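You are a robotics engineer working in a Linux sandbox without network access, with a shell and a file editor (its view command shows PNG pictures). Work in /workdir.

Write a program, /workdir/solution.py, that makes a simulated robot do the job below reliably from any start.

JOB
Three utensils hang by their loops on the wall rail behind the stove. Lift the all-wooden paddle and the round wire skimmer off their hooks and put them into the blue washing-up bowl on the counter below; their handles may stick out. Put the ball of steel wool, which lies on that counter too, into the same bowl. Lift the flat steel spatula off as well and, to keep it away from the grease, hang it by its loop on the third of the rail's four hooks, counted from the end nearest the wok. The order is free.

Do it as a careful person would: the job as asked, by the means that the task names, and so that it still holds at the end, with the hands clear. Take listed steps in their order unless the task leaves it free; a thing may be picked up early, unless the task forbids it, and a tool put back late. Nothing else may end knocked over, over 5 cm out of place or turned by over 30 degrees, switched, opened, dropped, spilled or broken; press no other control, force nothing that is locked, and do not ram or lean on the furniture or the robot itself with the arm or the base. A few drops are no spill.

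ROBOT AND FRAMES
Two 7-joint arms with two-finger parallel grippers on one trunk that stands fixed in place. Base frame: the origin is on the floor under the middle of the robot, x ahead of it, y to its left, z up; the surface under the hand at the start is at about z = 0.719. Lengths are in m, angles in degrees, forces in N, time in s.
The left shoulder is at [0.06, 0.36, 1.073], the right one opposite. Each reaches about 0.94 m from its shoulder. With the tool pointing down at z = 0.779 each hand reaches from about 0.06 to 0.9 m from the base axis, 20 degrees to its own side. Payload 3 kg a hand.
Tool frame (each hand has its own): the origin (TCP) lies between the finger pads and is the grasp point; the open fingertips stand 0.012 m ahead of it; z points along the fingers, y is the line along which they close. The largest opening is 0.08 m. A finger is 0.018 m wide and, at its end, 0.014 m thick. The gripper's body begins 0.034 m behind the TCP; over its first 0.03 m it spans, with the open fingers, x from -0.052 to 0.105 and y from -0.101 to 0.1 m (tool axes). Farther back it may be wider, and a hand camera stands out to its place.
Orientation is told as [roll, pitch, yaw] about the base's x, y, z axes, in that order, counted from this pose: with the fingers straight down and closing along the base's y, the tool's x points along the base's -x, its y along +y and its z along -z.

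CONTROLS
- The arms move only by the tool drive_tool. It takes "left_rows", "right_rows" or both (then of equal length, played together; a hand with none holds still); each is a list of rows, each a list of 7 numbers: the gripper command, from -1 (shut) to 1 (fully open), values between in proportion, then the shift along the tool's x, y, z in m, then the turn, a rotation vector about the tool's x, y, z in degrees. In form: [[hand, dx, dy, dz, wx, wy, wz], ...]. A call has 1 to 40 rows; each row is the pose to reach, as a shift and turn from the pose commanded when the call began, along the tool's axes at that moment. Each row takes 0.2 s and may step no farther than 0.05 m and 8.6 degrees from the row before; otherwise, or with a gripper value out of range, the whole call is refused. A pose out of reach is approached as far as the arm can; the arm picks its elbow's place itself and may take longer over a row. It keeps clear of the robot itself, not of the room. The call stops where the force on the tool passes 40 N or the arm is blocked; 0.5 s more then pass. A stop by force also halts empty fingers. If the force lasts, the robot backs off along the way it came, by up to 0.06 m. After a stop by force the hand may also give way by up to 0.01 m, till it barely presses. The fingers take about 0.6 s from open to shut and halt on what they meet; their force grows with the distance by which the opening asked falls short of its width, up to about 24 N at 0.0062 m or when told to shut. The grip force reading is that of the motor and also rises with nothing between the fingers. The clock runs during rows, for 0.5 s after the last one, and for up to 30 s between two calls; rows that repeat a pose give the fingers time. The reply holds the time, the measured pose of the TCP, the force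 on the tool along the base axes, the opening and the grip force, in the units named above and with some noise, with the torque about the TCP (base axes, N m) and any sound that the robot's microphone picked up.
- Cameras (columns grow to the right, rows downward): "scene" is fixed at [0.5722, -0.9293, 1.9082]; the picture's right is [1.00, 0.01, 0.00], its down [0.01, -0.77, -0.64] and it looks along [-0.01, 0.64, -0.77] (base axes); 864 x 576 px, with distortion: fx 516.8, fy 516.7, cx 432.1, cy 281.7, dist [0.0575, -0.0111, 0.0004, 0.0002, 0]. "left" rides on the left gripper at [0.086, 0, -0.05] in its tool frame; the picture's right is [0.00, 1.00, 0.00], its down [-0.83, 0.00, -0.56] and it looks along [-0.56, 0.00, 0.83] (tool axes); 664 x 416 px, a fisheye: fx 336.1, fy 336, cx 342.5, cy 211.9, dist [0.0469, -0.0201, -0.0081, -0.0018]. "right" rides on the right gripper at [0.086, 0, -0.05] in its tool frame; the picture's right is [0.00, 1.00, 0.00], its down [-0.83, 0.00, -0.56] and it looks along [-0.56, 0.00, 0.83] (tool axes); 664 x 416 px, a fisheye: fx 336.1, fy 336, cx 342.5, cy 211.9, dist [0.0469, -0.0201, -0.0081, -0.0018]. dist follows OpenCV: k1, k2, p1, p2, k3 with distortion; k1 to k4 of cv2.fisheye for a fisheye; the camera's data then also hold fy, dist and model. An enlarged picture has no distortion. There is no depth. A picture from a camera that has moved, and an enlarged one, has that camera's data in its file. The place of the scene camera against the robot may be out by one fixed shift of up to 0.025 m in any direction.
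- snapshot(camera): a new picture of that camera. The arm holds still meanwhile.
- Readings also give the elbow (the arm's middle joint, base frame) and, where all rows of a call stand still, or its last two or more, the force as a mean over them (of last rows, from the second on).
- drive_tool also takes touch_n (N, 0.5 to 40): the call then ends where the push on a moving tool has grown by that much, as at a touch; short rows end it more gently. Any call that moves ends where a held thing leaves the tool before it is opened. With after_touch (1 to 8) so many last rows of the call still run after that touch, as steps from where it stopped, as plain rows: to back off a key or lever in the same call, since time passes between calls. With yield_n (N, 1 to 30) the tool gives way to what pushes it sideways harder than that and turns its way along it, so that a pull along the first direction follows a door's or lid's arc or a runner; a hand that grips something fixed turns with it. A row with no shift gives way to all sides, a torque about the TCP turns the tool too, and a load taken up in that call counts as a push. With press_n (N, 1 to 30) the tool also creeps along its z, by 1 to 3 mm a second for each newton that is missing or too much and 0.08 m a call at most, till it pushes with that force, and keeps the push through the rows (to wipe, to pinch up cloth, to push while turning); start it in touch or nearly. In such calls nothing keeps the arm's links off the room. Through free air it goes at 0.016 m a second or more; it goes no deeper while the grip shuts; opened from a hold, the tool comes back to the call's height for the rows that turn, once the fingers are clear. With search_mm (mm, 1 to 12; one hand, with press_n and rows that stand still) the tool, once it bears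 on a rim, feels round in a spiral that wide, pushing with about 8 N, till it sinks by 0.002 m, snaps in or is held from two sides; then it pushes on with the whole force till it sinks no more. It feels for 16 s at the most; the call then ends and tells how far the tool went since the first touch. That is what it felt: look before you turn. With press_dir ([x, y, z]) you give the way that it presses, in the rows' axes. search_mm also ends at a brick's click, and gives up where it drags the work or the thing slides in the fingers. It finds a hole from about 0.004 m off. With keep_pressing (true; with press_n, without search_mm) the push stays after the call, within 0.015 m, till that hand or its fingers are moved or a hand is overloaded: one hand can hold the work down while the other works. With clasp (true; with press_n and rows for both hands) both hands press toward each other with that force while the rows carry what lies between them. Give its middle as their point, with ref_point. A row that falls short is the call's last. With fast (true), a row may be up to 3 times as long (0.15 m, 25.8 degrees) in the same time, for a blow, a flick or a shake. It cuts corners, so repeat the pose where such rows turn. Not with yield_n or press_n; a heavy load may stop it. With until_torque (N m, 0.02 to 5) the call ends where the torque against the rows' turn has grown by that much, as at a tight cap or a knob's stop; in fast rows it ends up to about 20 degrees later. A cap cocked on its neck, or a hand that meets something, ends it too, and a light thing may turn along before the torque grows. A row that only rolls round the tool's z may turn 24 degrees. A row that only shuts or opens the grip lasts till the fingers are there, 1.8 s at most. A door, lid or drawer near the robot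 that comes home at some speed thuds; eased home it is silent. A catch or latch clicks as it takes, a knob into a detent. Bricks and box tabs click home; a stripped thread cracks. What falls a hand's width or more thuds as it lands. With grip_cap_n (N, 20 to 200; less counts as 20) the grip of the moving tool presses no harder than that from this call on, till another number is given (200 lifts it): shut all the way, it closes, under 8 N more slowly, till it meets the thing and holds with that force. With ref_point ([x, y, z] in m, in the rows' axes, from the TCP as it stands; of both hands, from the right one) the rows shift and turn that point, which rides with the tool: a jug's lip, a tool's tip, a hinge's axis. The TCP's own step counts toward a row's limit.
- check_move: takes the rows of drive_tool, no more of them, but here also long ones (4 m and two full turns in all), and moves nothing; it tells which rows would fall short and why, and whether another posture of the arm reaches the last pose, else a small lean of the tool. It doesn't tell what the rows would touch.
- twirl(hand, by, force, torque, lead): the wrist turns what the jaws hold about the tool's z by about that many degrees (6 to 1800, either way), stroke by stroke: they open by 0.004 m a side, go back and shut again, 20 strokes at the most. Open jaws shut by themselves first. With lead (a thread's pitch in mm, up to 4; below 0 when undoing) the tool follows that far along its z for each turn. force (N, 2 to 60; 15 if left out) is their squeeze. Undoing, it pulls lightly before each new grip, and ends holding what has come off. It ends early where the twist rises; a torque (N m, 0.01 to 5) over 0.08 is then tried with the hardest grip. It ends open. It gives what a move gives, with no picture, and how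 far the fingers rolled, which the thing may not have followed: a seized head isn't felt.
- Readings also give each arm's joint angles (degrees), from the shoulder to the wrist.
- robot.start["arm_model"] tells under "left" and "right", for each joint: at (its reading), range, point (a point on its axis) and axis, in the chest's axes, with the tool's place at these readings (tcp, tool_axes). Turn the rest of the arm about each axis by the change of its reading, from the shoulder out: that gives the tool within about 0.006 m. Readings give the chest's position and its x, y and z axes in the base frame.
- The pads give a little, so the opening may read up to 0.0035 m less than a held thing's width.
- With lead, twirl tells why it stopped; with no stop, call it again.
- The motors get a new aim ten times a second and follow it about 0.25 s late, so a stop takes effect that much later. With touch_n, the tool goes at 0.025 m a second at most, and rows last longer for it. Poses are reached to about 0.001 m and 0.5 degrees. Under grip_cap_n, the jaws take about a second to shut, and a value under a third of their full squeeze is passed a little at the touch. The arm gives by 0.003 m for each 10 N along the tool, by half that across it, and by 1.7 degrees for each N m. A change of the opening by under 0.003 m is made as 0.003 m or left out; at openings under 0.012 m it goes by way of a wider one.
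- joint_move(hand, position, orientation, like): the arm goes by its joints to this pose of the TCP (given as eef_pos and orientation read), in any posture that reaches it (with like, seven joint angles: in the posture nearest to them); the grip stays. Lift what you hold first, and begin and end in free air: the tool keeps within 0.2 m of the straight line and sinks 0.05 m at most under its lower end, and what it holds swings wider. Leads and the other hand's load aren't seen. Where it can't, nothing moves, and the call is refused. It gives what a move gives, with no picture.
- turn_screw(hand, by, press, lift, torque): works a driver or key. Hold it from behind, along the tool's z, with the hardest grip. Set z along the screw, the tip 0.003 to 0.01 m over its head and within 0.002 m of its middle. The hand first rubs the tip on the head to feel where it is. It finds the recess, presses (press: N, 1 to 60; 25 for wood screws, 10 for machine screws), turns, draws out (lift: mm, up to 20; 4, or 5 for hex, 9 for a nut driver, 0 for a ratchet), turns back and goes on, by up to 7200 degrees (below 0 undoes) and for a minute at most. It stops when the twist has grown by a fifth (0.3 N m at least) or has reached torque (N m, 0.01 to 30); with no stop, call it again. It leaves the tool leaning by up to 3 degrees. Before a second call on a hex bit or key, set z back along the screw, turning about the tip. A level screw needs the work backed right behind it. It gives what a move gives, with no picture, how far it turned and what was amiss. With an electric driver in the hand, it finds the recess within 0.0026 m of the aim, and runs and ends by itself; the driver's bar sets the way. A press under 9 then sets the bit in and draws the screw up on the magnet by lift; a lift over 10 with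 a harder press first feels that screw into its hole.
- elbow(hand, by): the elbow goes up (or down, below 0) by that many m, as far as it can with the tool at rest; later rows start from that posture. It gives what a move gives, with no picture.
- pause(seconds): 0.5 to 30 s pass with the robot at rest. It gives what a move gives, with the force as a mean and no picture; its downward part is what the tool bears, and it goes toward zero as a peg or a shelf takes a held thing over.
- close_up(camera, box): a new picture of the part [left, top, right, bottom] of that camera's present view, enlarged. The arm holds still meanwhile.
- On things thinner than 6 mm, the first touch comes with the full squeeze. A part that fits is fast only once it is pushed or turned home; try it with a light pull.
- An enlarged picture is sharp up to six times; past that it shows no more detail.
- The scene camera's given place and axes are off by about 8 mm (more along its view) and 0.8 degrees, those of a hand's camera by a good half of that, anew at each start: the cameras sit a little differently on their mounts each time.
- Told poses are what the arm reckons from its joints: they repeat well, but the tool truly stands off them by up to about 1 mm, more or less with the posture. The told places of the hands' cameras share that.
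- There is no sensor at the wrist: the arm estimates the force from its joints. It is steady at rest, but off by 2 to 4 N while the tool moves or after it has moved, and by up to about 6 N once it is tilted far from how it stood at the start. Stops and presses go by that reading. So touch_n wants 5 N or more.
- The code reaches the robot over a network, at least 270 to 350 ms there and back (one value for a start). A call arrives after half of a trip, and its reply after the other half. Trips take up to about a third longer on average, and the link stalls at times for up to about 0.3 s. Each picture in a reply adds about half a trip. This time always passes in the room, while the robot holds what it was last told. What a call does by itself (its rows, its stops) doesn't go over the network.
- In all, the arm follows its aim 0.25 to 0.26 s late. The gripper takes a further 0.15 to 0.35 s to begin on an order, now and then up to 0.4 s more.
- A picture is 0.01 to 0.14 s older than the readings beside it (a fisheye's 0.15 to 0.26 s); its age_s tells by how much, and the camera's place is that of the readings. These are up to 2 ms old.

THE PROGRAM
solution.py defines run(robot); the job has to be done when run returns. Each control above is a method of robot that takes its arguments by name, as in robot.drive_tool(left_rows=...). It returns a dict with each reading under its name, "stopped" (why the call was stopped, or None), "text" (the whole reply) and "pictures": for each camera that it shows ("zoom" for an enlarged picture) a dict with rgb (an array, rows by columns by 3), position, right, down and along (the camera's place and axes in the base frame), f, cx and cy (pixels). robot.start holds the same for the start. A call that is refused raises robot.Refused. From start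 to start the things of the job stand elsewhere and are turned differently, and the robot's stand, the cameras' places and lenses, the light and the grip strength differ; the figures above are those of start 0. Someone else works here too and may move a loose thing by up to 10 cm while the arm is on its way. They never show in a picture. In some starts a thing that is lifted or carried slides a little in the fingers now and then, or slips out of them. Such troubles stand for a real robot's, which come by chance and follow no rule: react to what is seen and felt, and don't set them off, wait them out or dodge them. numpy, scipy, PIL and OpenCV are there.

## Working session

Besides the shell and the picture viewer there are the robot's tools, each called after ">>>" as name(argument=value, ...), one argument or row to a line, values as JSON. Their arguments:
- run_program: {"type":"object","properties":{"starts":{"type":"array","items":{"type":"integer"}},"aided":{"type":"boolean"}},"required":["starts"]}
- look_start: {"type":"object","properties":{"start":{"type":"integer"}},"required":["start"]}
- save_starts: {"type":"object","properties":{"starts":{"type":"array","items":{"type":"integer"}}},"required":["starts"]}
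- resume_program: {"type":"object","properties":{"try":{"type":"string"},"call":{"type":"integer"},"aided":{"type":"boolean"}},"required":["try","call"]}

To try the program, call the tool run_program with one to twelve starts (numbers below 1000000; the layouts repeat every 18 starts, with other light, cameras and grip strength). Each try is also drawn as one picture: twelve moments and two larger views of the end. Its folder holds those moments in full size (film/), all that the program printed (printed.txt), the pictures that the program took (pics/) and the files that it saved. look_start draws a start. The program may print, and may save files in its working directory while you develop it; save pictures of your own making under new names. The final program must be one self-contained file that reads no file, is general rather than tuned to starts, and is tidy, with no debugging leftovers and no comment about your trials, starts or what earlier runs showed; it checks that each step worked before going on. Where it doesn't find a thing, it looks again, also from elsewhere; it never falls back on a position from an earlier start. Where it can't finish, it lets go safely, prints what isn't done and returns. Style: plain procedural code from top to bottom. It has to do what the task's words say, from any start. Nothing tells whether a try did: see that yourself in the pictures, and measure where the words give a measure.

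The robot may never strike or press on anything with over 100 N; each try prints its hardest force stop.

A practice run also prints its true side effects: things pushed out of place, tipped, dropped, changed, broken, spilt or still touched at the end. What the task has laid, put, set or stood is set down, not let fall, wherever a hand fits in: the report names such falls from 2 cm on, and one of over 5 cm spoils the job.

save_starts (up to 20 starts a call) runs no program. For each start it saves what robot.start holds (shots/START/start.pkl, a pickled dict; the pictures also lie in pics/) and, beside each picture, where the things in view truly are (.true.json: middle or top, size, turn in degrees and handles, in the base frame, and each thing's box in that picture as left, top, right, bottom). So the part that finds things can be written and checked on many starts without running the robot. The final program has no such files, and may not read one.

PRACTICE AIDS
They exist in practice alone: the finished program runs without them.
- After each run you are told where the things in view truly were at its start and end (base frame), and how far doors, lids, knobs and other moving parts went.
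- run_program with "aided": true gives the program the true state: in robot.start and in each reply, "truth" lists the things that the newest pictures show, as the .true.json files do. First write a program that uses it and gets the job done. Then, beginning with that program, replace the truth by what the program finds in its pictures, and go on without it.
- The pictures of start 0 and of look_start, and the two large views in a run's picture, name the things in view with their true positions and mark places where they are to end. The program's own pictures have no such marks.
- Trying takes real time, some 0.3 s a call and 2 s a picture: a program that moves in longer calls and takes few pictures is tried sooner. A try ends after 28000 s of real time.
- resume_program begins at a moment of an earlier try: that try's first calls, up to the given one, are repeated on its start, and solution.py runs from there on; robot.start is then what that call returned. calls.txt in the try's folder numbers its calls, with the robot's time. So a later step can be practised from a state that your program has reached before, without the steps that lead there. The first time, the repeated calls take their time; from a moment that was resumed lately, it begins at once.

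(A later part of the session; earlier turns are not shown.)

```bash
cd /workdir && sed -n 300,600p dev/main.py
```

```text
        errors, loops, leans, shifts = unpack(x)
        axes = np.c_[leans, np.ones(count)]
        terms = [(errors / np.repeat([0.004, 0.006], 3)).ravel(), leans.ravel() / 0.01, shifts.ravel() / 0.0003]
        for pic, shift, (which, depth, offset, normal) in zip(pics, shifts, outlines):
            eye, view = camera_pose(pic, errors[cameras.index(pic["camera"])])
            points = loops[which] - depth[:, None] * axes[which] + offset - eye - shift
            noise = 0.0002 + 0.6 * length(loops.mean(0) - pic["position"]) / pic["f"]
            terms.append(0.5 * soften((points * (normal @ view)).sum(1) / noise))
        return np.concatenate(terms)

    x = np.r_[np.ravel(list(mounts.values())), np.ravel(loops), np.zeros(2 * count + 3 * len(pics))]
    for reach in (0.02, 0.008, 0.003):
        outlines = []
        for pic in pics:
            parts = [handle_outline(pic, loop, unit(np.r_[lean, 1]), reach) for loop, lean in zip(*unpack(x)[1:3])]
            depth, offset, normal = (np.concatenate(column) for column in zip(*parts))
            which = np.repeat(np.arange(count), [len(part[0]) for part in parts])
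            outlines.append((which, depth, offset, normal @ camera_pose(pic)[1].T))
        fit = least_squares(misfit, x, x_scale=0.001, max_nfev=15, args=(outlines,))
        x = fit.x
        mounts.update(zip(cameras, unpack(x)[0]))
    points_seen = np.bincount(np.concatenate([outline[0] for outline in outlines]), minlength=count)
    require(points_seen.min() > 80 and np.std(fit.fun) < 0.8, "the pictures of the rail do not agree")
    return unpack(x)[1]


def fit_handle(pic, loop, frame, axes, slack):
    """The pose of one utensil, or None if it is not there.

    slack tells how far it may have shifted along, and turned (radians) about, the given axes.
    """
    eye = camera_pose(pic)[0]

    def moved(x):
        return loop + axes @ x[:3], Rotation.from_rotvec(axes @ x[3:]).as_matrix() @ frame

    def gaps(x, depth, offset, normal):
        new_loop, new_frame = moved(x)
        return ((new_loop - depth[:, None] * new_frame[:, 2] + offset - eye) * normal).sum(1)

    x = np.zeros(6)
    for reach in (0.03, 0.012, 0.005, 0.003):
        outline = handle_outline(pic, moved(x)[0], moved(x)[1][:, 2], reach)
        x = least_squares(lambda x: np.r_[x / slack, soften(gaps(x, *outline) * 8 / reach)], x, x_scale=slack).x
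    return moved(x) if np.sum(np.abs(gaps(x, *outline)) < 0.001) >= 16 else None


def steeliness(pics, centre, half_width, half_height):
    """How much bluer than the wall an upright patch is: above zero for steel, far below for wood."""
    patch = grid(centre, LEFT, UP, np.linspace(-half_width, half_width, 9), np.linspace(-half_height, half_height, 9))
    blues = [tint(pic, "b", "r") for pic in pics]
    values = np.array([sample(pic, blue - np.median(blue), patch) for pic, blue in zip(pics, blues)])
    require(np.isfinite(values).any(), "a part of the rail is out of view")
    return np.nanmedian(values)


def name_utensils(pics, loops):
    """Tell the utensils by their heads: wood, open wire, sheet steel."""
    heads = np.array([steeliness(pics, loop - 0.29 * UP, 0.018, 0.018) for loop in loops])
    require(np.diff(np.sort(heads)).min() > 0.03, "the utensils cannot be told apart")
    return dict(zip(("paddle", "skimmer", "spatula"), loops[np.argsort(heads)]))


def list_hooks(pics, loops):
    """Where a loop hangs on each hook, from left to right. The empty hook is where the steel rail goes on."""
    along = loops[0, 1] - loops[:, 1]
    slots = np.round(along / np.diff(along).min())
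    pitch, first = np.polyfit(slots, loops, 1)
    choices = [first + np.arange(start, start + HOOK_COUNT)[:, None] * pitch
               for start in range(int(slots[-1]) - HOOK_COUNT + 1, 1)]
    require(choices, "the hooks are not evenly spaced")
    return max(choices, key=lambda hooks: min(steeliness(pics, hook + HOOK_ROOT, 0.04, 0.006) for hook in hooks))


# ---------------------------------------------------------------- seeing the counter

def find_wool(pic, centre, half):
    """The middle of a ring of fine, bristly texture within that square, or None."""
    cell, border = 0.0015, 40
    plane = level_grid(centre, COUNTER_Z + 0.022, half + border * cell, cell)
    light = sample(pic, np.log(colours(pic, 0.6).mean(2) + 8), plane)
    hidden = cv2.dilate(np.isnan(light).astype(np.uint8), np.ones((7, 7), np.uint8)) > 0
    light = np.nan_to_num(light)
    rough = np.minimum(cv2.GaussianBlur(np.abs(light - cv2.medianBlur(light, 5)), (0, 0), 1.0) / 0.06, 1)
    rough[hidden] = 0
    u, v = np.mgrid[-36:37, -36:37] * cell
    radius, sector = np.hypot(u, v), ((np.arctan2(u, v) / np.pi + 1) * 4).astype(int) % 8

    def sectors(inner, outer):
        parts = [(sector == k) & (radius > inner) & (radius < outer) for k in range(8)]
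        return np.sort([cv2.filter2D(rough, -1, (part / part.sum()).astype(np.float32)) for part in parts], 0)

    score = sectors(0.015, WOOL_RADIUS - 0.002)[:3].mean(0) - sectors(WOOL_RADIUS + 0.004, 0.054)[3:5].mean(0)
    score, plane = (a[border:-border, border:-border] for a in (score, plane))
    if score.max() < 0.35:
        return None
    weight = np.maximum(score - 0.6 * score.max(), 0) * (length(plane - plane.reshape(-1, 3)[score.argmax()]) < 0.02)
    return np.tensordot(weight, plane, 2) / weight.sum()


def bowl_blue(pic):
    """From 0 to 1: how well each pixel has the bowl's colour."""
    blue = tint(pic, "b", "g")
    return np.clip((blue - min(np.percentile(blue, 25), 0) - 0.1) / 0.06, 0, 1)


def find_bowl(pic):
    """The middle of the rim, the heading of its long axis, and the share of its outline that was seen."""
    blue = bowl_blue(pic)
    centre, yaws = pic["position"] + 0.2 * AHEAD, np.arange(-90, 90, 6)
    for cell, half, band in ((0.008, 0.56, 0.02), (0.002, 0.02, 0.008)):
        border = round(0.24 / cell)
        plane = level_grid(centre, RIM_Z, half + border * cell, cell)
        seen = np.nan_to_num(sample(pic, blue, plane) - 0.5)
        window = level_grid(np.zeros(3), 0, border * cell, cell)
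        matches = []
        for yaw in yaws:
            out = beyond_rim(window, 0, yaw) / band
            outline = (-np.clip(4 * out, -1, 1) * np.clip(2 - 2 * np.abs(out), 0, 1)).astype(np.float32)
            match = cv2.matchTemplate(seen, outline / outline.clip(0).sum(), cv2.TM_CCORR)
            _, score, _, (column, row) = cv2.minMaxLoc(match)
            matches.append((plane[row + border, column + border], yaw, score))
        centre, yaw, score = max(matches, key=lambda match: match[2])
        yaws = yaw + np.arange(-8, 9)
    return centre, yaw, score


def find_stove(pic):
    """The stove's dark blue front panel: its x and the y of both ends of what is in view, or None."""
    blue = tint(pic, "b", "r")
    bowl = cv2.morphologyEx((bowl_blue(pic) > 0.9).astype(np.uint8), cv2.MORPH_OPEN, np.ones((15, 15), np.uint8))
    blue[cv2.dilate(bowl, np.ones((13, 13), np.uint8)) > 0] = np.nan
    xs, ys = np.arange(0.25, 0.75, 0.002), np.arange(-0.9, 0.9, 0.005)

    def band(*depths):
        return np.mean([sample(pic, blue, grid((STOVE_TOP - d) * UP, LEFT, AHEAD, ys, xs)) for d in depths], 0)

    upper, lower = band(0.011, 0.019, 0.029), band(0.037, 0.047, 0.057)
    contrast = np.minimum(upper, lower) - np.maximum(band(0.074, 0.084), band(-0.003, -0.013))
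    row = np.nan_to_num(contrast).clip(0, 0.1).sum(1).argmax()
    panel = (np.nan_to_num((upper + lower)[row] / 2 - np.nanmedian(blue)) > 0.07).astype(np.uint8)[None]
    panel = cv2.morphologyEx(panel, cv2.MORPH_OPEN, np.ones((1, 3), np.uint8))
    panel = cv2.morphologyEx(panel, cv2.MORPH_CLOSE, np.ones((1, 11), np.uint8))
    count, labels = cv2.connectedComponents(panel)
    span = max((ys[labels[0] == k] for k in range(1, count)), key=len, default=[])
    return (xs[row], span[0], span[-1]) if len(span) > 45 else None


# ---------------------------------------------------------------- looking round

def counter_views(robot):
    """Pictures of the counter from one place after another, for as long as they are asked for."""
    for x, y, z in ((0.36, -0.27, 1.08), (0.36, -0.05, 1.12), (0.38, -0.55, 1.1), (0.6, -0.45, 1.2), (0.5, -0.2, 1.25)):
        swing(robot, np.array([x, y, z]), tool_axes(10))
        yield look(robot)


def survey_counter(robot):
    """Find the stove and, roughly, the bowl."""
    for pic in counter_views(robot):
        stove, (centre, yaw, seen) = find_stove(pic), find_bowl(pic)
        if stove:
            known.setdefault("stove", stove)
        if seen > 0.15:
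            known.setdefault("bowl", (centre, yaw))
        if "stove" in known and "bowl" in known:
            return
    raise Trouble("the stove or the bowl is not to be seen")


def locate_bowl(robot):
    """Measure the bowl from above, following it if it has moved. The hand stays there; gives the picture."""
    for aside in (0, 0, 0.06, -0.06, -0.15):
        above = np.array([known["bowl"][0][0] + 0.04, known["bowl"][0][1] + aside, 1.14])
        move(robot, above, tool_axes(6))
        require(not readings["stopped"], "the way to the bowl was cut short")
        pic = look(robot)
        centre, yaw, seen = find_bowl(pic)
        if seen > 0.15:
            known["bowl"] = centre, yaw
        if seen > 0.35 and length((centre - above)[:2]) < 0.11:
            return pic
    raise Trouble("the bowl is not to be seen")


def sight_rail(robot):
    """Find the three loops roughly, from two places that both show them. Also gives those pictures."""
    sightings = []
    for x, y in ((0.5, -0.2), (0.5, -0.45), (0.45, -0.32), (0.45, -0.05), (0.45, -0.6), (0.55, -0.36)):
        swing(robot, np.array([x, y, 1.31]), tool_axes(-58))
        pic = look(robot)
        rays = sight_handles(pic)
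        if len(rays) < 3:
            continue
        for other, other_rays in sightings:
            eyes = camera_pose(pic)[0], camera_pose(other)[0]
            tops, misses = map(np.array, zip(*(meeting_point(eyes, pair) for pair in zip(rays, other_rays))))
            if misses.max() < 0.01 and np.ptp(tops[:, [0, 2]], axis=0).max() < 0.03:
                return tops + LOOP_OVER_HANDLE * UP, [other, pic]
        sightings.append((pic, rays))
    raise Trouble("the utensils are not to be seen")


def survey_rail(robot):
    """Post the left camera, measure and name the utensils, and find the hook for the spatula."""
    loops, wide_pics = sight_rail(robot)
    axes = tool_axes(-64, -50)
    post = loops[0] + [-0.22, 0.3, -0.02] - axes @ CAMERA_ON_TOOL
    move(robot, np.array([0.45, post[1] + 0.05, 1.45]), tool_axes(-35, -25), hand="left")
    move(robot, post, axes, hand="left")
    known["side view"] = look(robot, "left")
    pics = wide_pics + [watch(robot, loop - 0.05 * UP, 0.09) for loop in loops]
    for offset, pitch, yaw, roll in (((-0.15, -0.12, -0.02), -62, 28, 0), ((-0.14, 0, -0.08), -75, 0, 0),
                                     ((-0.14, 0, 0.01), -62, 0, 75), ((-0.14, 0, 0.01), -62, 0, -75),
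                                     ((-0.14, 0.1, -0.02), -62, -20, 0), ((-0.14, 0, 0.03), -40, 0, 0)):
        move(robot, loops.mean(0) + offset, tool_axes(pitch, yaw) @ turn(UP, roll))
        pics.append(look(robot))
    move(robot, loops.mean(0) + [-0.3, -0.05, -0.08], tool_axes(-30))
    loops = fit_rail(pics, loops)
    known["loops"] = name_utensils(wide_pics, loops)
    known["hooks"] = list_hooks(wide_pics, loops)


def target_hook():
    """The wok stands on the stove, so the hooks count from the stove's side."""
    stove_on_left = np.mean(known["stove"][1:]) > known["hooks"][:, 1].mean()
    return known["hooks"][TARGET_HOOK - 1 if stove_on_left else -TARGET_HOOK]


# ---------------------------------------------------------------- the steel wool

def bowl_lane():
    """The bowl's axes with x along the side that points most nearly ahead, and half the floor's length that way."""
    yaw = known["bowl"][1]
    quarters = round(yaw / 90)
    return turn(UP, yaw - 90 * quarters), FLOOR_HALF[quarters % 2]


def locate_wool(robot):
    """Find the steel wool, and measure it from close above."""
    for pic in counter_views(robot):
        wool = find_wool(pic, pic["position"] + 0.25 * AHEAD, 0.4)
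        if wool is not None:
            move(robot, np.array([wool[0] + 0.02, wool[1], 1.1]), tool_axes(10))
            move(robot, np.array([wool[0] + 0.02, wool[1], 0.97]), tool_axes(10))
            wool = find_wool(look(robot), wool, 0.12)
            if wool is not None:
                return wool
            rise(robot)
    raise Trouble("the steel wool is not to be seen")


def clearance(points):
    """How near the points come to the counter, the stove, its knobs or the bowl."""
    front, right_end, left_end = known["stove"]
    stove = beyond_box(points, (front - 0.003, right_end - 0.008, 0), (2, left_end + 0.008, STOVE_TOP))
    knobs = beyond_box(points, (front - KNOB_REACH, right_end + KNOB_INSET, KNOB_TOP - 0.035), (2, left_end, KNOB_TOP))
    height = points[..., 2] - RIM_Z
    bowl = np.maximum(beyond_rim(points, *known["bowl"]) + 0.25 * np.maximum(-height - 0.03, 0), height)
    return min(stove.min(), knobs.min(), bowl.min(), points[..., 2].min() - COUNTER_Z + 0.003)


def plan_wool_grasp(robot, wool):
    """Three poses down to the steel wool: as upright as the things beside it allow, and in reach both ways."""
    hand = np.array([point for low, high in HAND_BOXES for point in itertools.product(
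        *(np.linspace(a, b, 2 + int((b - a) / 0.015)) for a, b in zip(low, high)))])
    plans = []
    for pitch, yaw, back in itertools.product(range(10, -31, -5), (0, 15, -15, 30, -30, 60, -60), (0.002, 0.008)):
        axes = tool_axes(pitch, yaw)
        grasp = wool - back * turn(UP, yaw)[:, 0] + 0.001 * UP
        near = grasp - 0.045 * axes[:, 2]
        way = [near + 0.15 * UP, near, grasp]
        swept = np.r_[np.linspace(way[0], near, 8), np.linspace(near, grasp, 4)[1:]]
        room = clearance(swept[:, None] + hand @ axes.T)
        cost = abs(pitch) / 10 + abs(yaw) / 20 + back / 0.005 + max(0.012 - room, 0) / 0.002
        if room > 0.001:
            plans.append((cost, [(position, axes) for position in way]))
    for _, way in sorted(plans, key=lambda plan: plan[0])[:25]:
        if in_reach(robot, way + way[1::-1] + [(FREE_AIR, tool_axes(0))]):
            return way
    raise Trouble("there is no room to grasp the steel wool")


def pick_wool(robot, wool):
    """Lift the steel wool, unless it turns out to lie elsewhere by now. Gives the hand's pitch."""
    high, near, grasp = plan_wool_grasp(robot, wool)
    if move(robot, *high) and move(robot, *near, step=0.02, within=0.002):
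        still = find_wool(look(robot), wool, 0.04)
        there = still is not None and abs((still - wool) @ near[1][:, 1]) < 0.012
        if there and move(robot, *grasp, step=0.005, touch_n=7) and set_jaws(robot, 0) < 0.02:
            set_jaws(robot, 0.08)
        move(robot, *near, step=0.02)
    move(robot, *high)
    rise(robot)
    require(holding(), "the steel wool is not in the hand")
    return np.degrees(np.arcsin(-length(grasp[1][:2, 2])))


def lay_wool(robot, pitch):
    """Set the steel wool down on the bowl's floor, between the places for the two utensils."""
    for allowance in (0.015, 0.025, 0.035):
```

```bash
cd /workdir && sed -n 600,900p dev/main.py; cat dev/debug.py; cat dev/summ.py; cat dev/rec.py
```

```text
    for allowance in (0.015, 0.025, 0.035):
        locate_bowl(robot)
        lane = bowl_lane()[0]
        axes = lane @ tool_axes(pitch / 2.5)
        spot = known["bowl"][0] + 0.035 * lane[:, 0] + (FLOOR_Z + 0.014 - RIM_Z) * UP
        if move(robot, spot + 0.2 * UP, axes) and move(robot, spot + 0.05 * UP, axes, step=0.01, touch_n=8):
            move(robot, spot, axes, step=0.004, touch_n=5)
        require(holding(), "the steel wool slipped out of the hand")
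        down = length(tool_pose()[0] - spot) < allowance
        if down:
            set_jaws(robot, 0.08)
        move(robot, tool_pose()[0] + 0.25 * UP, axes)
        if down:
            return
    raise Trouble("the steel wool does not get down to the bowl's floor")


def wool_in_bowl(robot):
    wool = find_wool(locate_bowl(robot), known["bowl"][0], 0.16)
    return wool is not None and beyond_rim(wool, *known["bowl"]) < -0.04


def stow_wool(robot):
    set_jaws(robot, 0.08)
    if not wool_in_bowl(robot):
        lay_wool(robot, pick_wool(robot, locate_wool(robot)))
        require(wool_in_bowl(robot), "the steel wool is not in the bowl")


# ---------------------------------------------------------------- the utensils

def note_grip(loop, frame):
    position, axes = tool_pose()
    known["grip"] = (loop - position) @ axes, axes.T @ frame


def held_pose():
    (position, axes), (loop, frame) = tool_pose(), known["grip"]
    return position + axes @ loop, axes @ frame


def carry(robot, loop, frame, **options):
    """Bring the held utensil to a pose. True if it arrived without being stopped."""
    axes = frame @ known["grip"][1].T
    arrived = move(robot, loop - axes @ known["grip"][0], axes, **options)
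    require(holding(), "it slipped out of the hand")
    return arrived


def check_grip(robot):
    """See from the side how the utensil sits in the fingers, where it can slide and swivel."""
    for radius in (0.08, 0.13):
        loop, frame = held_pose()
        pic = watch(robot, loop - 0.04 * frame[:, 2], radius)
        seen = fit_handle(pic, loop, frame, tool_pose()[1], np.array([0.01, 0.0001, 0.02, 0.001, 0.2, 0.001]))
        if seen:
            return note_grip(*seen)


def follow_hook(robot, hook, path):
    """Lead the loop along a path by the hook. False at the first touch."""
    return all(carry(robot, hook + [x, 0, z], turn(LEFT, lean), step=0.004, within=0.0015, touch_n=6)
               for x, z, lean in path)


def facing_pose(loop):
    """A pose from which the right camera shows the whole of a hanging utensil."""
    x, y, _ = loop - RIGHT_SHOULDER
    return loop + [-0.17, 0, -0.09], tool_axes(-60, np.degrees(np.arctan2(y, x)) / 2)


def see_hanging(robot, loop):
    """The loop of a utensil that hangs about there, seen from where the hand is, or None."""
    seen = fit_handle(look(robot), loop, UPRIGHT, UPRIGHT, np.array([0.0002, 0.01, 0.0005, 0.02, 0.02, 0.001]))
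    return seen and seen[0]


def grasp_handle(robot, name):
    """Grip a hanging utensil by its handle, low enough for the hand to stay clear of the hook."""
    loop = known["loops"][name]
    far, far_axes = facing_pose(loop)
    axes = turn(far_axes[:, 1], -20) @ far_axes
    depth = 0.1 if name == "spatula" else 0.088
    set_jaws(robot, 0.06)
    require(swing(robot, far, far_axes) and move(robot, loop - depth * UP - 0.06 * axes[:, 2], axes), "it is out of reach")
    seen = see_hanging(robot, loop)
    require(seen is not None, "it is not on its hook")
    if abs(seen[1] - loop[1]) > 0.003:
        loop = seen
    require(move(robot, loop - depth * UP, axes, step=0.01, within=0.0006, touch_n=10), "the hand did not get to it")
    require(abs(set_jaws(robot, 0) - 2 * HANDLE_RADIUS) < 0.004, "the fingers missed its handle")
    note_grip(loop, UPRIGHT)
    return loop


def unhook(robot, hook):
    """Lead the held loop off a hook, looking where it really is after every touch, and draw back."""
    for nudge in HOOK_NUDGES:
        loop, frame = held_pose()
        x, _, z = loop - hook
        if (hook + HOOK_TIP - loop) @ frame[:, 0] > 0.007:
            require(carry(robot, loop - 0.03 * AHEAD, frame, step=0.005, touch_n=8), "it is caught at the rail")
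            return
        xs, zs, leans = HOOK_PATH[::-1].T
        if abs(z - np.interp(x, xs, zs)) > 0.012:
            carry(robot, loop + (xs[0] - 0.01 - x) * AHEAD, frame, step=0.004, touch_n=6)
        else:
            x = min(x + 0.004, 0)
            path = [(x, np.interp(x, xs, zs), np.interp(x, xs, leans)), *HOOK_PATH[HOOK_PATH[:, 0] < x - 0.002]]
            follow_hook(robot, hook + nudge, path)
        check_grip(robot)
    raise Trouble("it does not come off its hook")


def rest_on_hook(robot, hook):
    """Lower the held loop till the hook bears it. True if it is felt and seen to do so."""
    arrived = carry(robot, hook - 0.008 * UP, UPRIGHT, step=0.002, touch_n=5)
    borne = not arrived and readings["stopped"]
    check_grip(robot)
    return bool(borne) and np.all(np.abs(held_pose()[0] - hook) < [0.02, 0.006, 0.006])


def leave_rail(robot):
    """Open the hand and draw it straight back from the wall."""
    set_jaws(robot, 0.06)
    position, axes = tool_pose()
    move(robot, position - 0.06 * axes[:, 2], axes, step=0.02)


def hang(robot, hook):
    """Thread the held utensil's loop onto a hook and let go once the hook bears it."""
    x, z, lean = HOOK_PATH[-1]
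    for nudge in HOOK_NUDGES:
        require(carry(robot, hook + [x - 0.03, 0, z], turn(LEFT, lean)), "the hook is out of reach")
        check_grip(robot)
        if follow_hook(robot, hook + nudge, HOOK_PATH[::-1]) and rest_on_hook(robot, hook + nudge):
            return leave_rail(robot)
        check_grip(robot)
        unhook(robot, hook)
    raise Trouble("its loop does not go onto the hook")


def resting_pose(name):
    """A utensil's pose in the bowl: its head on the floor at the near end, its handle on the far rim."""
    lane, half = bowl_lane()
    side = -1 if name == "paddle" else 1
    slope = np.degrees(np.arctan2(RIM_Z - FLOOR_Z + 0.003, 2 * half + 0.015))
    frame = lane @ turn(UP, -3 * side) @ turn(LEFT, 90 - slope)
    tip = known["bowl"][0] + lane @ [0.008 - half, 0.048 * side, FLOOR_Z + 0.008 - RIM_Z]
    return tip + LOOP_TO_TIP[name] * frame[:, 2], frame


def lay_utensil(robot, name):
    """Carry the held utensil from the rail to the bowl and let go once it lies there."""
    loop, frame = held_pose()
    carry(robot, loop + [-0.04, 0, -0.03], turn(LEFT, 45))
    for allowance in (0.015, 0.03, 0.045):
        locate_bowl(robot)
        loop, frame = resting_pose(name)
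        if carry(robot, loop + 0.2 * UP, frame) and carry(robot, loop + 0.03 * UP, frame, step=0.01, touch_n=8):
            carry(robot, loop, frame, step=0.004, touch_n=6)
        down = length(held_pose()[0] - loop) < allowance
        if down:
            set_jaws(robot, 0.04)
        position, axes = tool_pose()
        move(robot, position + 0.2 * UP, axes)
        if down:
            return
    raise Trouble("it does not get down into the bowl")


def utensil_in_bowl(robot, name):
    """Whether a wooden handle shows in the bowl about where that utensil belongs."""
    pic = locate_bowl(robot)
    loop, frame = resting_pose(name)
    strip = grid(loop, frame[:, 1], -frame[:, 2], np.arange(-0.03, 0.03, 0.002), np.arange(0.05, 0.12, 0.005))
    return (sample(pic, tint(pic, "r", "b"), strip) > 0.15).any(1).mean() > 0.6


def stow_utensil(robot, name):
    unhook(robot, grasp_handle(robot, name))
    lay_utensil(robot, name)
    require(utensil_in_bowl(robot, name), "it is not in the bowl")


def rehang_spatula(robot):
    hook = target_hook()
    move(robot, *facing_pose(hook))
    require(see_hanging(robot, hook) is None or length(hook - known["loops"]["spatula"]) < 0.02, "its hook is taken")
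    unhook(robot, grasp_handle(robot, "spatula"))
    hang(robot, hook)
    move(robot, *facing_pose(hook))
    require(see_hanging(robot, hook) is not None, "it is not on the hook")


# ---------------------------------------------------------------- the job

def run(robot):
    readings.update(robot.start)
    jaws.update(left=1.0, right=1.0)
    mounts.update(left=np.zeros(6), right=np.zeros(6))
    known.clear()
    left_start = tool_pose("left")
    survey_rail(robot)
    survey_counter(robot)
    for attempt in range(4):
        try:
            stow_wool(robot)
            break
        except Trouble as t:
            print(t)
    stow_utensil(robot, "paddle")
    stow_utensil(robot, "skimmer")
    rehang_spatula(robot)
    move(robot, FREE_AIR, tool_axes(0))


# ======== development wrapper
import pickle, sys, traceback, time
np.set_printoptions(precision=4, suppress=True, linewidth=220)
REC = []
def _truth(name):
    for r in reversed(REC):
        for o in (r[2].get('truth') or []):
            if name in o['name']: return o
        if r[2].get('truth') is not None and 'pictures' in r[2] and r[0] in ('drive_tool',): pass
def _wrap_robot(robot):
    class R:
        Refused = robot.Refused
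        start = robot.start
        def __getattr__(self, n):
            def f(**kw):
                st = [fr.name for fr in traceback.extract_stack()[:-1] if fr.name not in ('g', '<genexpr>', 'move', 'look')]
                where = '/'.join(st[st.index('_run') + 1:] if '_run' in st else st[-3:])
                try: r = getattr(robot, n)(**kw)
                except robot.Refused as x:
                    print(len(REC), where, n, 'REFUSED', x); raise
                REC.append((n, kw, r, where))
                if 'right_eef_pos' in r and n != 'check_move':
                    h = 'left' if 'left_rows' in kw else 'right'
                    print(len(REC), where, 't', r['t'], r[h + '_eef_pos'], r[h + '_orientation'], 'F', r[h + '_ft_force'], 'gap', r[h + '_finger_gap'], 'q', [round(q) for q in r[h + '_joint angles']], ('STOP ' + r['stopped'][:110]) if r['stopped'] else '', ('SOUND ' + r['text'][r['text'].find('sound'):][:80]) if 'sound' in r['text'] else '')
                elif n == 'check_move': print(len(REC), where, r['text'][:200])
                else: print(len(REC), where, n)
                return r
            return f
    return R()
def _say(name, extra=None):
    f = globals()[name]
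    def g(*a, **k):
        t0 = time.process_time(); r = f(*a, **k)
        try: e = extra(r, a) if extra else ''
        except Exception as x: e = repr(x)
        print('     >', name, r if not isinstance(r, tuple) or name != 'fit_handle' else (r[0], r[1][:, 2]), e, '(%.1fs)' % (time.process_time() - t0))
        return r
    globals()[name] = g
def _c(name):
    o = _truth(name)
    return o and (o['centre'], o['yaw'], o['tilt'])
def _grip(r, a):
    loop, frame = held_pose()
    return 'loop', loop, 'lean %.1f' % np.degrees(np.arctan2(frame[0, 2], frame[2, 2])), 'in hand', known['grip'][0], 'angle %.1f' % np.degrees(np.arctan2(known['grip'][1][2, 2], -known['grip'][1][0, 2])), [(n, _c(n)) for n in LOOP_TO_TIP if _c(n) and length(np.array(_c(n)[0]) - loop) < 0.18]
_say('fit_rail', lambda r, a: (mounts, _c('paddle'))); _say('fit_handle'); _say('find_wool', lambda r, a: _c('scourer')); _say('find_bowl', lambda r, a: _c('bowl')); _say('find_stove')
_say('steeliness'); _say('list_hooks'); _say('check_grip', _grip); _say('rest_on_hook'); _say('utensil_in_bowl'); _say('plan_wool_grasp', lambda r, a: '')
_run = run
_run.__code__ = _run.__code__.replace(co_name='_run')
def run(robot):
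    out = sys.stdout; sys.stdout = open('log.txt', 'w', buffering=1)
    try: _run(_wrap_robot(robot))
    except Exception: traceback.print_exc(file=sys.stdout); print(traceback.format_exc()[-400:], file=out)
    finally:
        pickle.dump((robot.start, REC), open('rec.pkl', 'wb')); sys.stdout.close(); sys.stdout = out
        for l in open('log.txt'):
            if not l[0].isdigit() and not l.startswith(' ') and len(l) < 200: print(l.rstrip())
import sys,re,glob
for d in sorted(sum([glob.glob('/workdir/runs/'+g) for g in sys.argv[1:]],[]),key=lambda d:(d.split('/')[-1][:3],int(d.split('start')[-1]))):
    L=open(d+'/log.txt').read().split('\n'); print('==',d.split('/')[-1],'layout',int(d.split('start')[-1])%18)
    g=[]
    for i,l in enumerate(L):
        if '> fit_rail' in l:
            n=[float(v) for v in re.findall(r'-?\d+\.\d*',' '.join(L[i:i+3]).split('({')[0])]; t=re.findall(r'\(\[([\d.-]+), ([\d.-]+), [\d.]+\], -90',L[i+2])
            if t: print('   rail err',[round(1e3*(n[3*k+j]-(float(t[0][0]),float(t[0][1])+0.13*(2-k),1.3775)[j]),1) for k in range(3) for j in range(3)])
        if 'check_grip' in l and l.startswith(' '):
            m=re.search(r"array\(\[([^\]]*)\]\), 'angle ([\d.-]+)'",l); v=[float(x) for x in m.group(1).split(',')]; g.append('%.0f/%s%s'%(1e3*(v[0]**2+v[2]**2)**.5,m.group(2),'?' if 'None' in L[i-1] else ''))
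        if 'STOP' in l and 'lay_wool' not in l and 'rest_on_hook' not in l or 'SOUND' in l or 'REFUSED' in l or 'short' in l: print('   ',re.sub(r' q \[.*?\]','',l)[:230])
        elif l and not l[0].isdigit() and not l.startswith(' '): print('   !!',l[:200])
    print('   grips',' '.join(g))
import sys,pickle,numpy as np,cv2,glob
def load(d):
    d=glob.glob('/workdir/runs/'+d)[0]; return pickle.load(open(d+'/rec.pkl','rb'))
def pic(R,k):
    n,kw,r,w=R[k-1]; p=dict(list(r['pictures'].values())[0],camera=kw['camera']); return p
if __name__=='__main__':
    ims=[]; h=int(sys.argv[1]); n=int(sys.argv[2])
    for a in sys.argv[3:]:
        d,ks=a.split(':'); st,R=load(d)
        sel=[int(k) for k in ks.split(',')] if ks[0].isdigit() else [i+1 for i,r in enumerate(R) if r[0] in('snapshot','close_up') and any(t in r[3] for t in ks.split(','))]
        for k in sel:
            im=pic(R,k)['rgb'][:,:,::-1]; im=cv2.resize(im,(round(im.shape[1]*h/im.shape[0]),h),interpolation=cv2.INTER_AREA)
            c=np.zeros((h,round(664*h/416),3),np.uint8); c[:,:im.shape[1]]=im[:,:c.shape[1]]
            cv2.putText(c,f'{d} {k} {R[k-1][3][-28:]}',(5,15),0,0.45,(0,255,255),1); ims.append(c)
    while len(ims)%n: ims.append(ims[0]*0)
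    cv2.imwrite('/workdir/pics/a.png',np.vstack([np.hstack(ims[i:i+n]) for i in range(0,len(ims),n)]))
```

```bash
cd /workdir && cat dev/e7.py; cat runs/011_start0/log.txt | cut -c1-260; cat dev/kin.py; cat dev/k2.py; cat dev/lay.py
```

```text
def run(robot):
    readings.update(robot.start); jaws.update(left=1.0, right=1.0)
    EASY_POSTURE[:] = [-75, 58, 95, 100, -85, 55, 45]
    for p, o in (((0.45,-0.38,1.3),0), ((0.6,-0.38,1.3),-20), ((0.5,-0.2,1.31),-58), ((0.5,-0.45,1.31),-58), ((0.69,-0.42,1.29),-60), ((0.36,-0.27,1.08),10), ((0.69,-0.11,1.29),-60),((0.45,-0.38,1.2),0)):
        swing(robot, np.array(p), tool_axes(o))
    move(robot, np.array([0.69,-0.37,1.29]), tool_axes(-60))
    for k in range(3):
        for p, o in (((0.76,-0.42,1.29),-80), ((0.69,-0.42,1.33),-44), ((0.69,-0.16,1.33),-44), ((0.6,-0.42,1.14),10), ((0.4,-0.42,1.1),10)):
            move(robot, np.array(p), tool_axes(o))
1 swing t 5.2 [0.4501, -0.3798, 1.3001] [-0.1, 0.0, -0.2] F [1.4, -1.1, 0.4] gap 0.08 q [-106, 50, 137, 110, -33, 108, 32]  
2 swing t 6.8 [0.5999, -0.3797, 1.2999] [-0.1, -19.8, 0.0] F [1.5, -0.5, 0.8] gap 0.08 q [-95, 44, 123, 104, -46, 83, 28]  
3 swing t 9.6 [0.5001, -0.2006, 1.3102] [-0.2, -58.1, 0.2] F [1.6, -1.2, 4.0] gap 0.08 q [-107, 51, 148, 138, -77, 58, 69]  
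4 swing t 17.2 [0.4997, -0.4505, 1.3104] [0.0, -57.9, 0.3] F [2.9, -2.1, -0.8] gap 0.08 q [-3, -45, -8, 148, 12, 21, -21]  
5 swing t 22.4 [0.6894, -0.4205, 1.2902] [0.1, -60.1, 0.1] F [0.2, -3.1, 1.3] gap 0.08 q [-96, 54, 112, 116, -87, 40, 46]  
6 swing t 24.8 [0.3596, -0.2702, 1.0803] [-0.1, 9.7, -0.1] F [0.2, -0.1, 0.8] gap 0.08 q [-90, 76, 126, 146, -44, 101, 65]  
7 swing t 27.1 [0.6905, -0.1103, 1.29] [-0.6, -60.0, 0.3] F [1.4, -1.7, 1.1] gap 0.08 q [-60, 34, 103, 106, -90, 53, 73]  
8 swing t 29.6 [0.4495, -0.3802, 1.2002] [0.0, -0.2, -0.1] F [1.5, -1.5, 0.8] gap 0.08 q [-108, 57, 133, 127, -39, 98, 35]  
9  t 32.2 [0.6909, -0.3691, 1.2894] [0.5, -59.3, -0.5] F [1.3, -1.6, 1.0] gap 0.08 q [-94, 48, 112, 116, -86, 40, 51]  
10  t 33.8 [0.7597, -0.4196, 1.2908] [-3.2, -80.5, 3.2] F [2.4, -2.1, 1.4] gap 0.08 q [-83, 53, 98, 104, -125, 24, 75]  
11  t 35.6 [0.6899, -0.4206, 1.3296] [0.4, -44.0, -0.1] F [2.6, -1.0, 2.4] gap 0.08 q [-92, 47, 114, 103, -62, 58, 29]  
12  t 37.7 [0.6904, -0.16, 1.3305] [0.2, -44.0, -0.3] F [2.0, -2.6, 1.3] gap 0.08 q [-66, 26, 103, 96, -57, 57, 49]  
13  t 40.1 [0.6001, -0.4206, 1.1407] [0.0, 9.8, -0.1] F [0.6, -0.7, 0.8] gap 0.08 q [-80, 44, 98, 100, -39, 97, 23]  
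14  t 42.0 [0.4006, -0.4208, 1.1002] [-0.2, 9.8, -0.1] F [3.0, 0.1, 1.0] gap 0.08 q [-117, 61, 127, 140, -40, 97, 32]  
15  t 45.3 [0.7612, -0.418, 1.2874] [0.2, -79.5, 0.0] F [1.7, -1.8, 1.3] gap 0.08 q [-82, 57, 99, 105, -124, 27, 71]  
16  t 47.2 [0.6895, -0.421, 1.3302] [0.1, -44.0, 0.2] F [3.1, -1.8, 0.2] gap 0.08 q [-90, 50, 115, 103, -66, 61, 30]  
17  t 50.0 [0.692, -0.1609, 1.3289] [-0.1, -43.9, 0.0] F [1.1, -0.2, 1.1] gap 0.08 q [-63, 31, 104, 96, -62, 61, 50]  
18  t 52.5 [0.6, -0.4194, 1.1394] [0.3, 9.8, -0.2] F [0.0, -0.7, 2.9] gap 0.08 q [-79, 47, 99, 100, -42, 99, 25]  
19  t 55.1 [0.3998, -0.4196, 1.1] [-0.3, 9.9, 0.2] F [0.7, -0.7, 1.5] gap 0.08 q [-115, 64, 126, 139, -42, 99, 34]  
20  t 59.1 [0.7596, -0.4221, 1.2903] [0.1, -79.9, -0.4] F [1.5, -5.0, 0.6] gap 0.08 q [-82, 63, 102, 106, -126, 32, 67]  
21  t 61.7 [0.6905, -0.4192, 1.3299] [-0.1, -44.1, 0.4] F [3.4, -1.3, 1.2] gap 0.08 q [-87, 54, 116, 103, -70, 64, 32]  
22  t 63.8 [0.6907, -0.1614, 1.3306] [-0.1, -43.8, -0.2] F [2.7, -3.4, 1.6] gap 0.08 q [-60, 36, 106, 95, -68, 66, 52]  
23  t 66.2 [0.6007, -0.4185, 1.1389] [0.4, 9.9, 0.0] F [1.4, 2.3, 2.0] gap 0.08 q [-77, 52, 102, 99, -46, 102, 28]  
24  t 68.2 [0.4005, -0.4216, 1.0996] [-0.4, 9.8, 0.3] F [1.9, -1.8, 1.6] gap 0.08 q [-112, 68, 125, 139, -44, 102, 36]  
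import numpy as np, pickle
from scipy.spatial.transform import Rotation as Rot
from scipy.optimize import least_squares
from lib import ori
d=pickle.load(open('/workdir/shots/0/start.pkl','rb'))
AM=d['arm_model']; CH=np.array([0,0,1.073])
def fk(q,hand='right'):
    m=AM[hand]; R=np.eye(3); t=np.zeros(3); pts=[]
    for i in range(7):
        p=np.array(m['point'][i]); a=np.array(m['axis'][i]); a=a/np.linalg.norm(a)
        pts.append(R@p+t+CH)
        Ri=Rot.from_rotvec(a*np.radians(q[i]-m['at'][i])).as_matrix()
        t=t+R@(p-Ri@p); R=R@Ri
    return R@np.array(m['tcp'])+t+CH, R@np.array(m['tool_axes']).T, np.array(pts)
def ik(p,R,q0=None,hand='right',w=0.0005):
    m=AM[hand]; rg=np.array(m['range']); q0=np.array(m['at'] if q0 is None else q0,float)
    def f(q):
        a,A,_=fk(q,hand)
        return np.r_[(a-p)*100,Rot.from_matrix(R.T@A).as_rotvec(degrees=True)*0.5,(q-q0)*w]
    s=least_squares(f,np.clip(q0,rg[:,0]+.1,rg[:,1]-.1),bounds=(rg[:,0],rg[:,1]))
    e=f(s.x); return s.x,np.linalg.norm(e[:3])*10,np.linalg.norm(e[3:6])*2
if __name__=='__main__':
    np.set_printoptions(precision=3,suppress=True,linewidth=200)
    print(fk([-8.0, -23.8, 6.3, 160.2, -6.2, -26.5, 7.3]))
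    for p,o in [([.96,-.16,1.31],(0,-90,0)),([.96,-.42,1.31],(0,-90,0)),([.86,-.11,1.31],(0,-90,0)),([.7,-.3,1.31],(0,-90,0)),([.6,-.3,1.31],(0,-90,0)),([.55,-.3,1.31],(0,-90,0)),([.31,-.28,.74],(0,0,0)),([.34,-.56,.74],(0,0,0)),([.37,0,.74],(0,0,0)),([.75,-.43,.88],(0,-35,0)),([.63,-.55,.88],(0,-35,-90)),([.63,-.3,.88],(0,-35,90)),([.5,-.43,.88],(0,-35,180))]:
        q,e1,e2=ik(np.array(p),ori(*o)); print(p,o,q.round(0),round(e1,1),round(e2,1),fk(q)[2][3],fk(q)[2][5])
from kin import *
np.set_printoptions(precision=0,suppress=True,linewidth=200)
print(np.array(AM['right']['range']).tolist())
q=np.array(AM['right']['at']); print(np.round(fk(q)[2],3).tolist(), fk(q)[0].tolist())
S=np.array([0.06,-0.36,1.073])
def swivel(q):
    P=fk(q)[2]; w=P[5]-S; w/=np.linalg.norm(w); up=np.array([0,0,1.])-w*w[2]; up/=np.linalg.norm(up); r=np.cross(w,up); e=P[3]-S
    return np.degrees(np.arctan2(e@r,e@up))
def iks(p,R,sw,q0):
    rg=np.array(AM['right']['range'],float); rg[5,0]=1
    def f(q):
        a,A,_=fk(q); return np.r_[(a-p)*100,Rot.from_matrix(R.T@A).as_rotvec(degrees=True)*0.5,(swivel(q)-sw)*0.05,(q-q0)*1e-4]
    s=least_squares(f,np.clip(q0,rg[:,0]+.1,rg[:,1]-.1),bounds=(rg[:,0],rg[:,1])); return s.x,np.abs(s.fun[:6]).max()
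if __name__=='__main__':
  for sw in (40,60,80):
    print('swivel',sw); q0=np.array([-60,45,70,100,-70,30,20.])
    for x0,y in ((.858,-.42),(.858,-.11),(.958,-.42),(.958,-.16)):
        out=[]
        for p,o in (([x0-.17,y,1.29],-60),([x0,y,1.29],-80),([x0-.094,y,1.336],-44)):
            q,e=iks(np.array(p),ori(0,o,0),sw,q0); out.append(str(q)+('!' if e>.02 else ''))
        print('  ',x0,y,*out,np.round(fk(q)[2][3],2).tolist())
    for p,o in (([.45,-.38,1.2],0),([.67,-.42,1.14],6),([.67,-.42,.745],0),([.73,-.44,.85],-20),([.36,-.27,1.08],10),([.317,-.177,.742],-10),([.31,-.177,.937],-10),([.312,-.279,.742],0),([.342,-.567,.742],0),([.39,-.116,.742],-30)):
        q,e=iks(np.array(p),ori(0,o,0),sw,q0); print('     ',p,o,q,'!' if e>.02 else '',np.round(fk(q)[2][3],2).tolist())
import pickle,json,glob,numpy as np
def things(k):
    T={}
    for f in glob.glob(f'/workdir/shots/{k}/pics/*.true.json'):
        d=json.load(open(f)); d=d if isinstance(d,list) else d.get('things',d)
        for o in d: T[o['name']]=o
    return T
if __name__=='__main__':
  for k in range(18):
    T=things(k); g=lambda n:[o for m,o in T.items() if n in m][0]
    try:
        p=g('paddle')['centre']; b=g('bowl'); s=g('scourer')['centre']
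    except IndexError: print(k,list(T)); continue
    a=np.radians(b['yaw']); d=np.array(s[:2])-b['centre'][:2]; l=np.abs([d@[np.cos(a),np.sin(a)],d@[-np.sin(a),np.cos(a)]])-[0.10,0.08]
    print(k,'x0',p[0],'y3',p[1],'scourer',s[:2],'to stove front %.3f, past its side %.3f'%(p[0]-0.479-s[0],s[1]-p[1]-0.205),'bowl',b['centre'][:2],b['yaw'],'rim dist %.3f'%(np.linalg.norm(np.maximum(l,0))-0.08))
```

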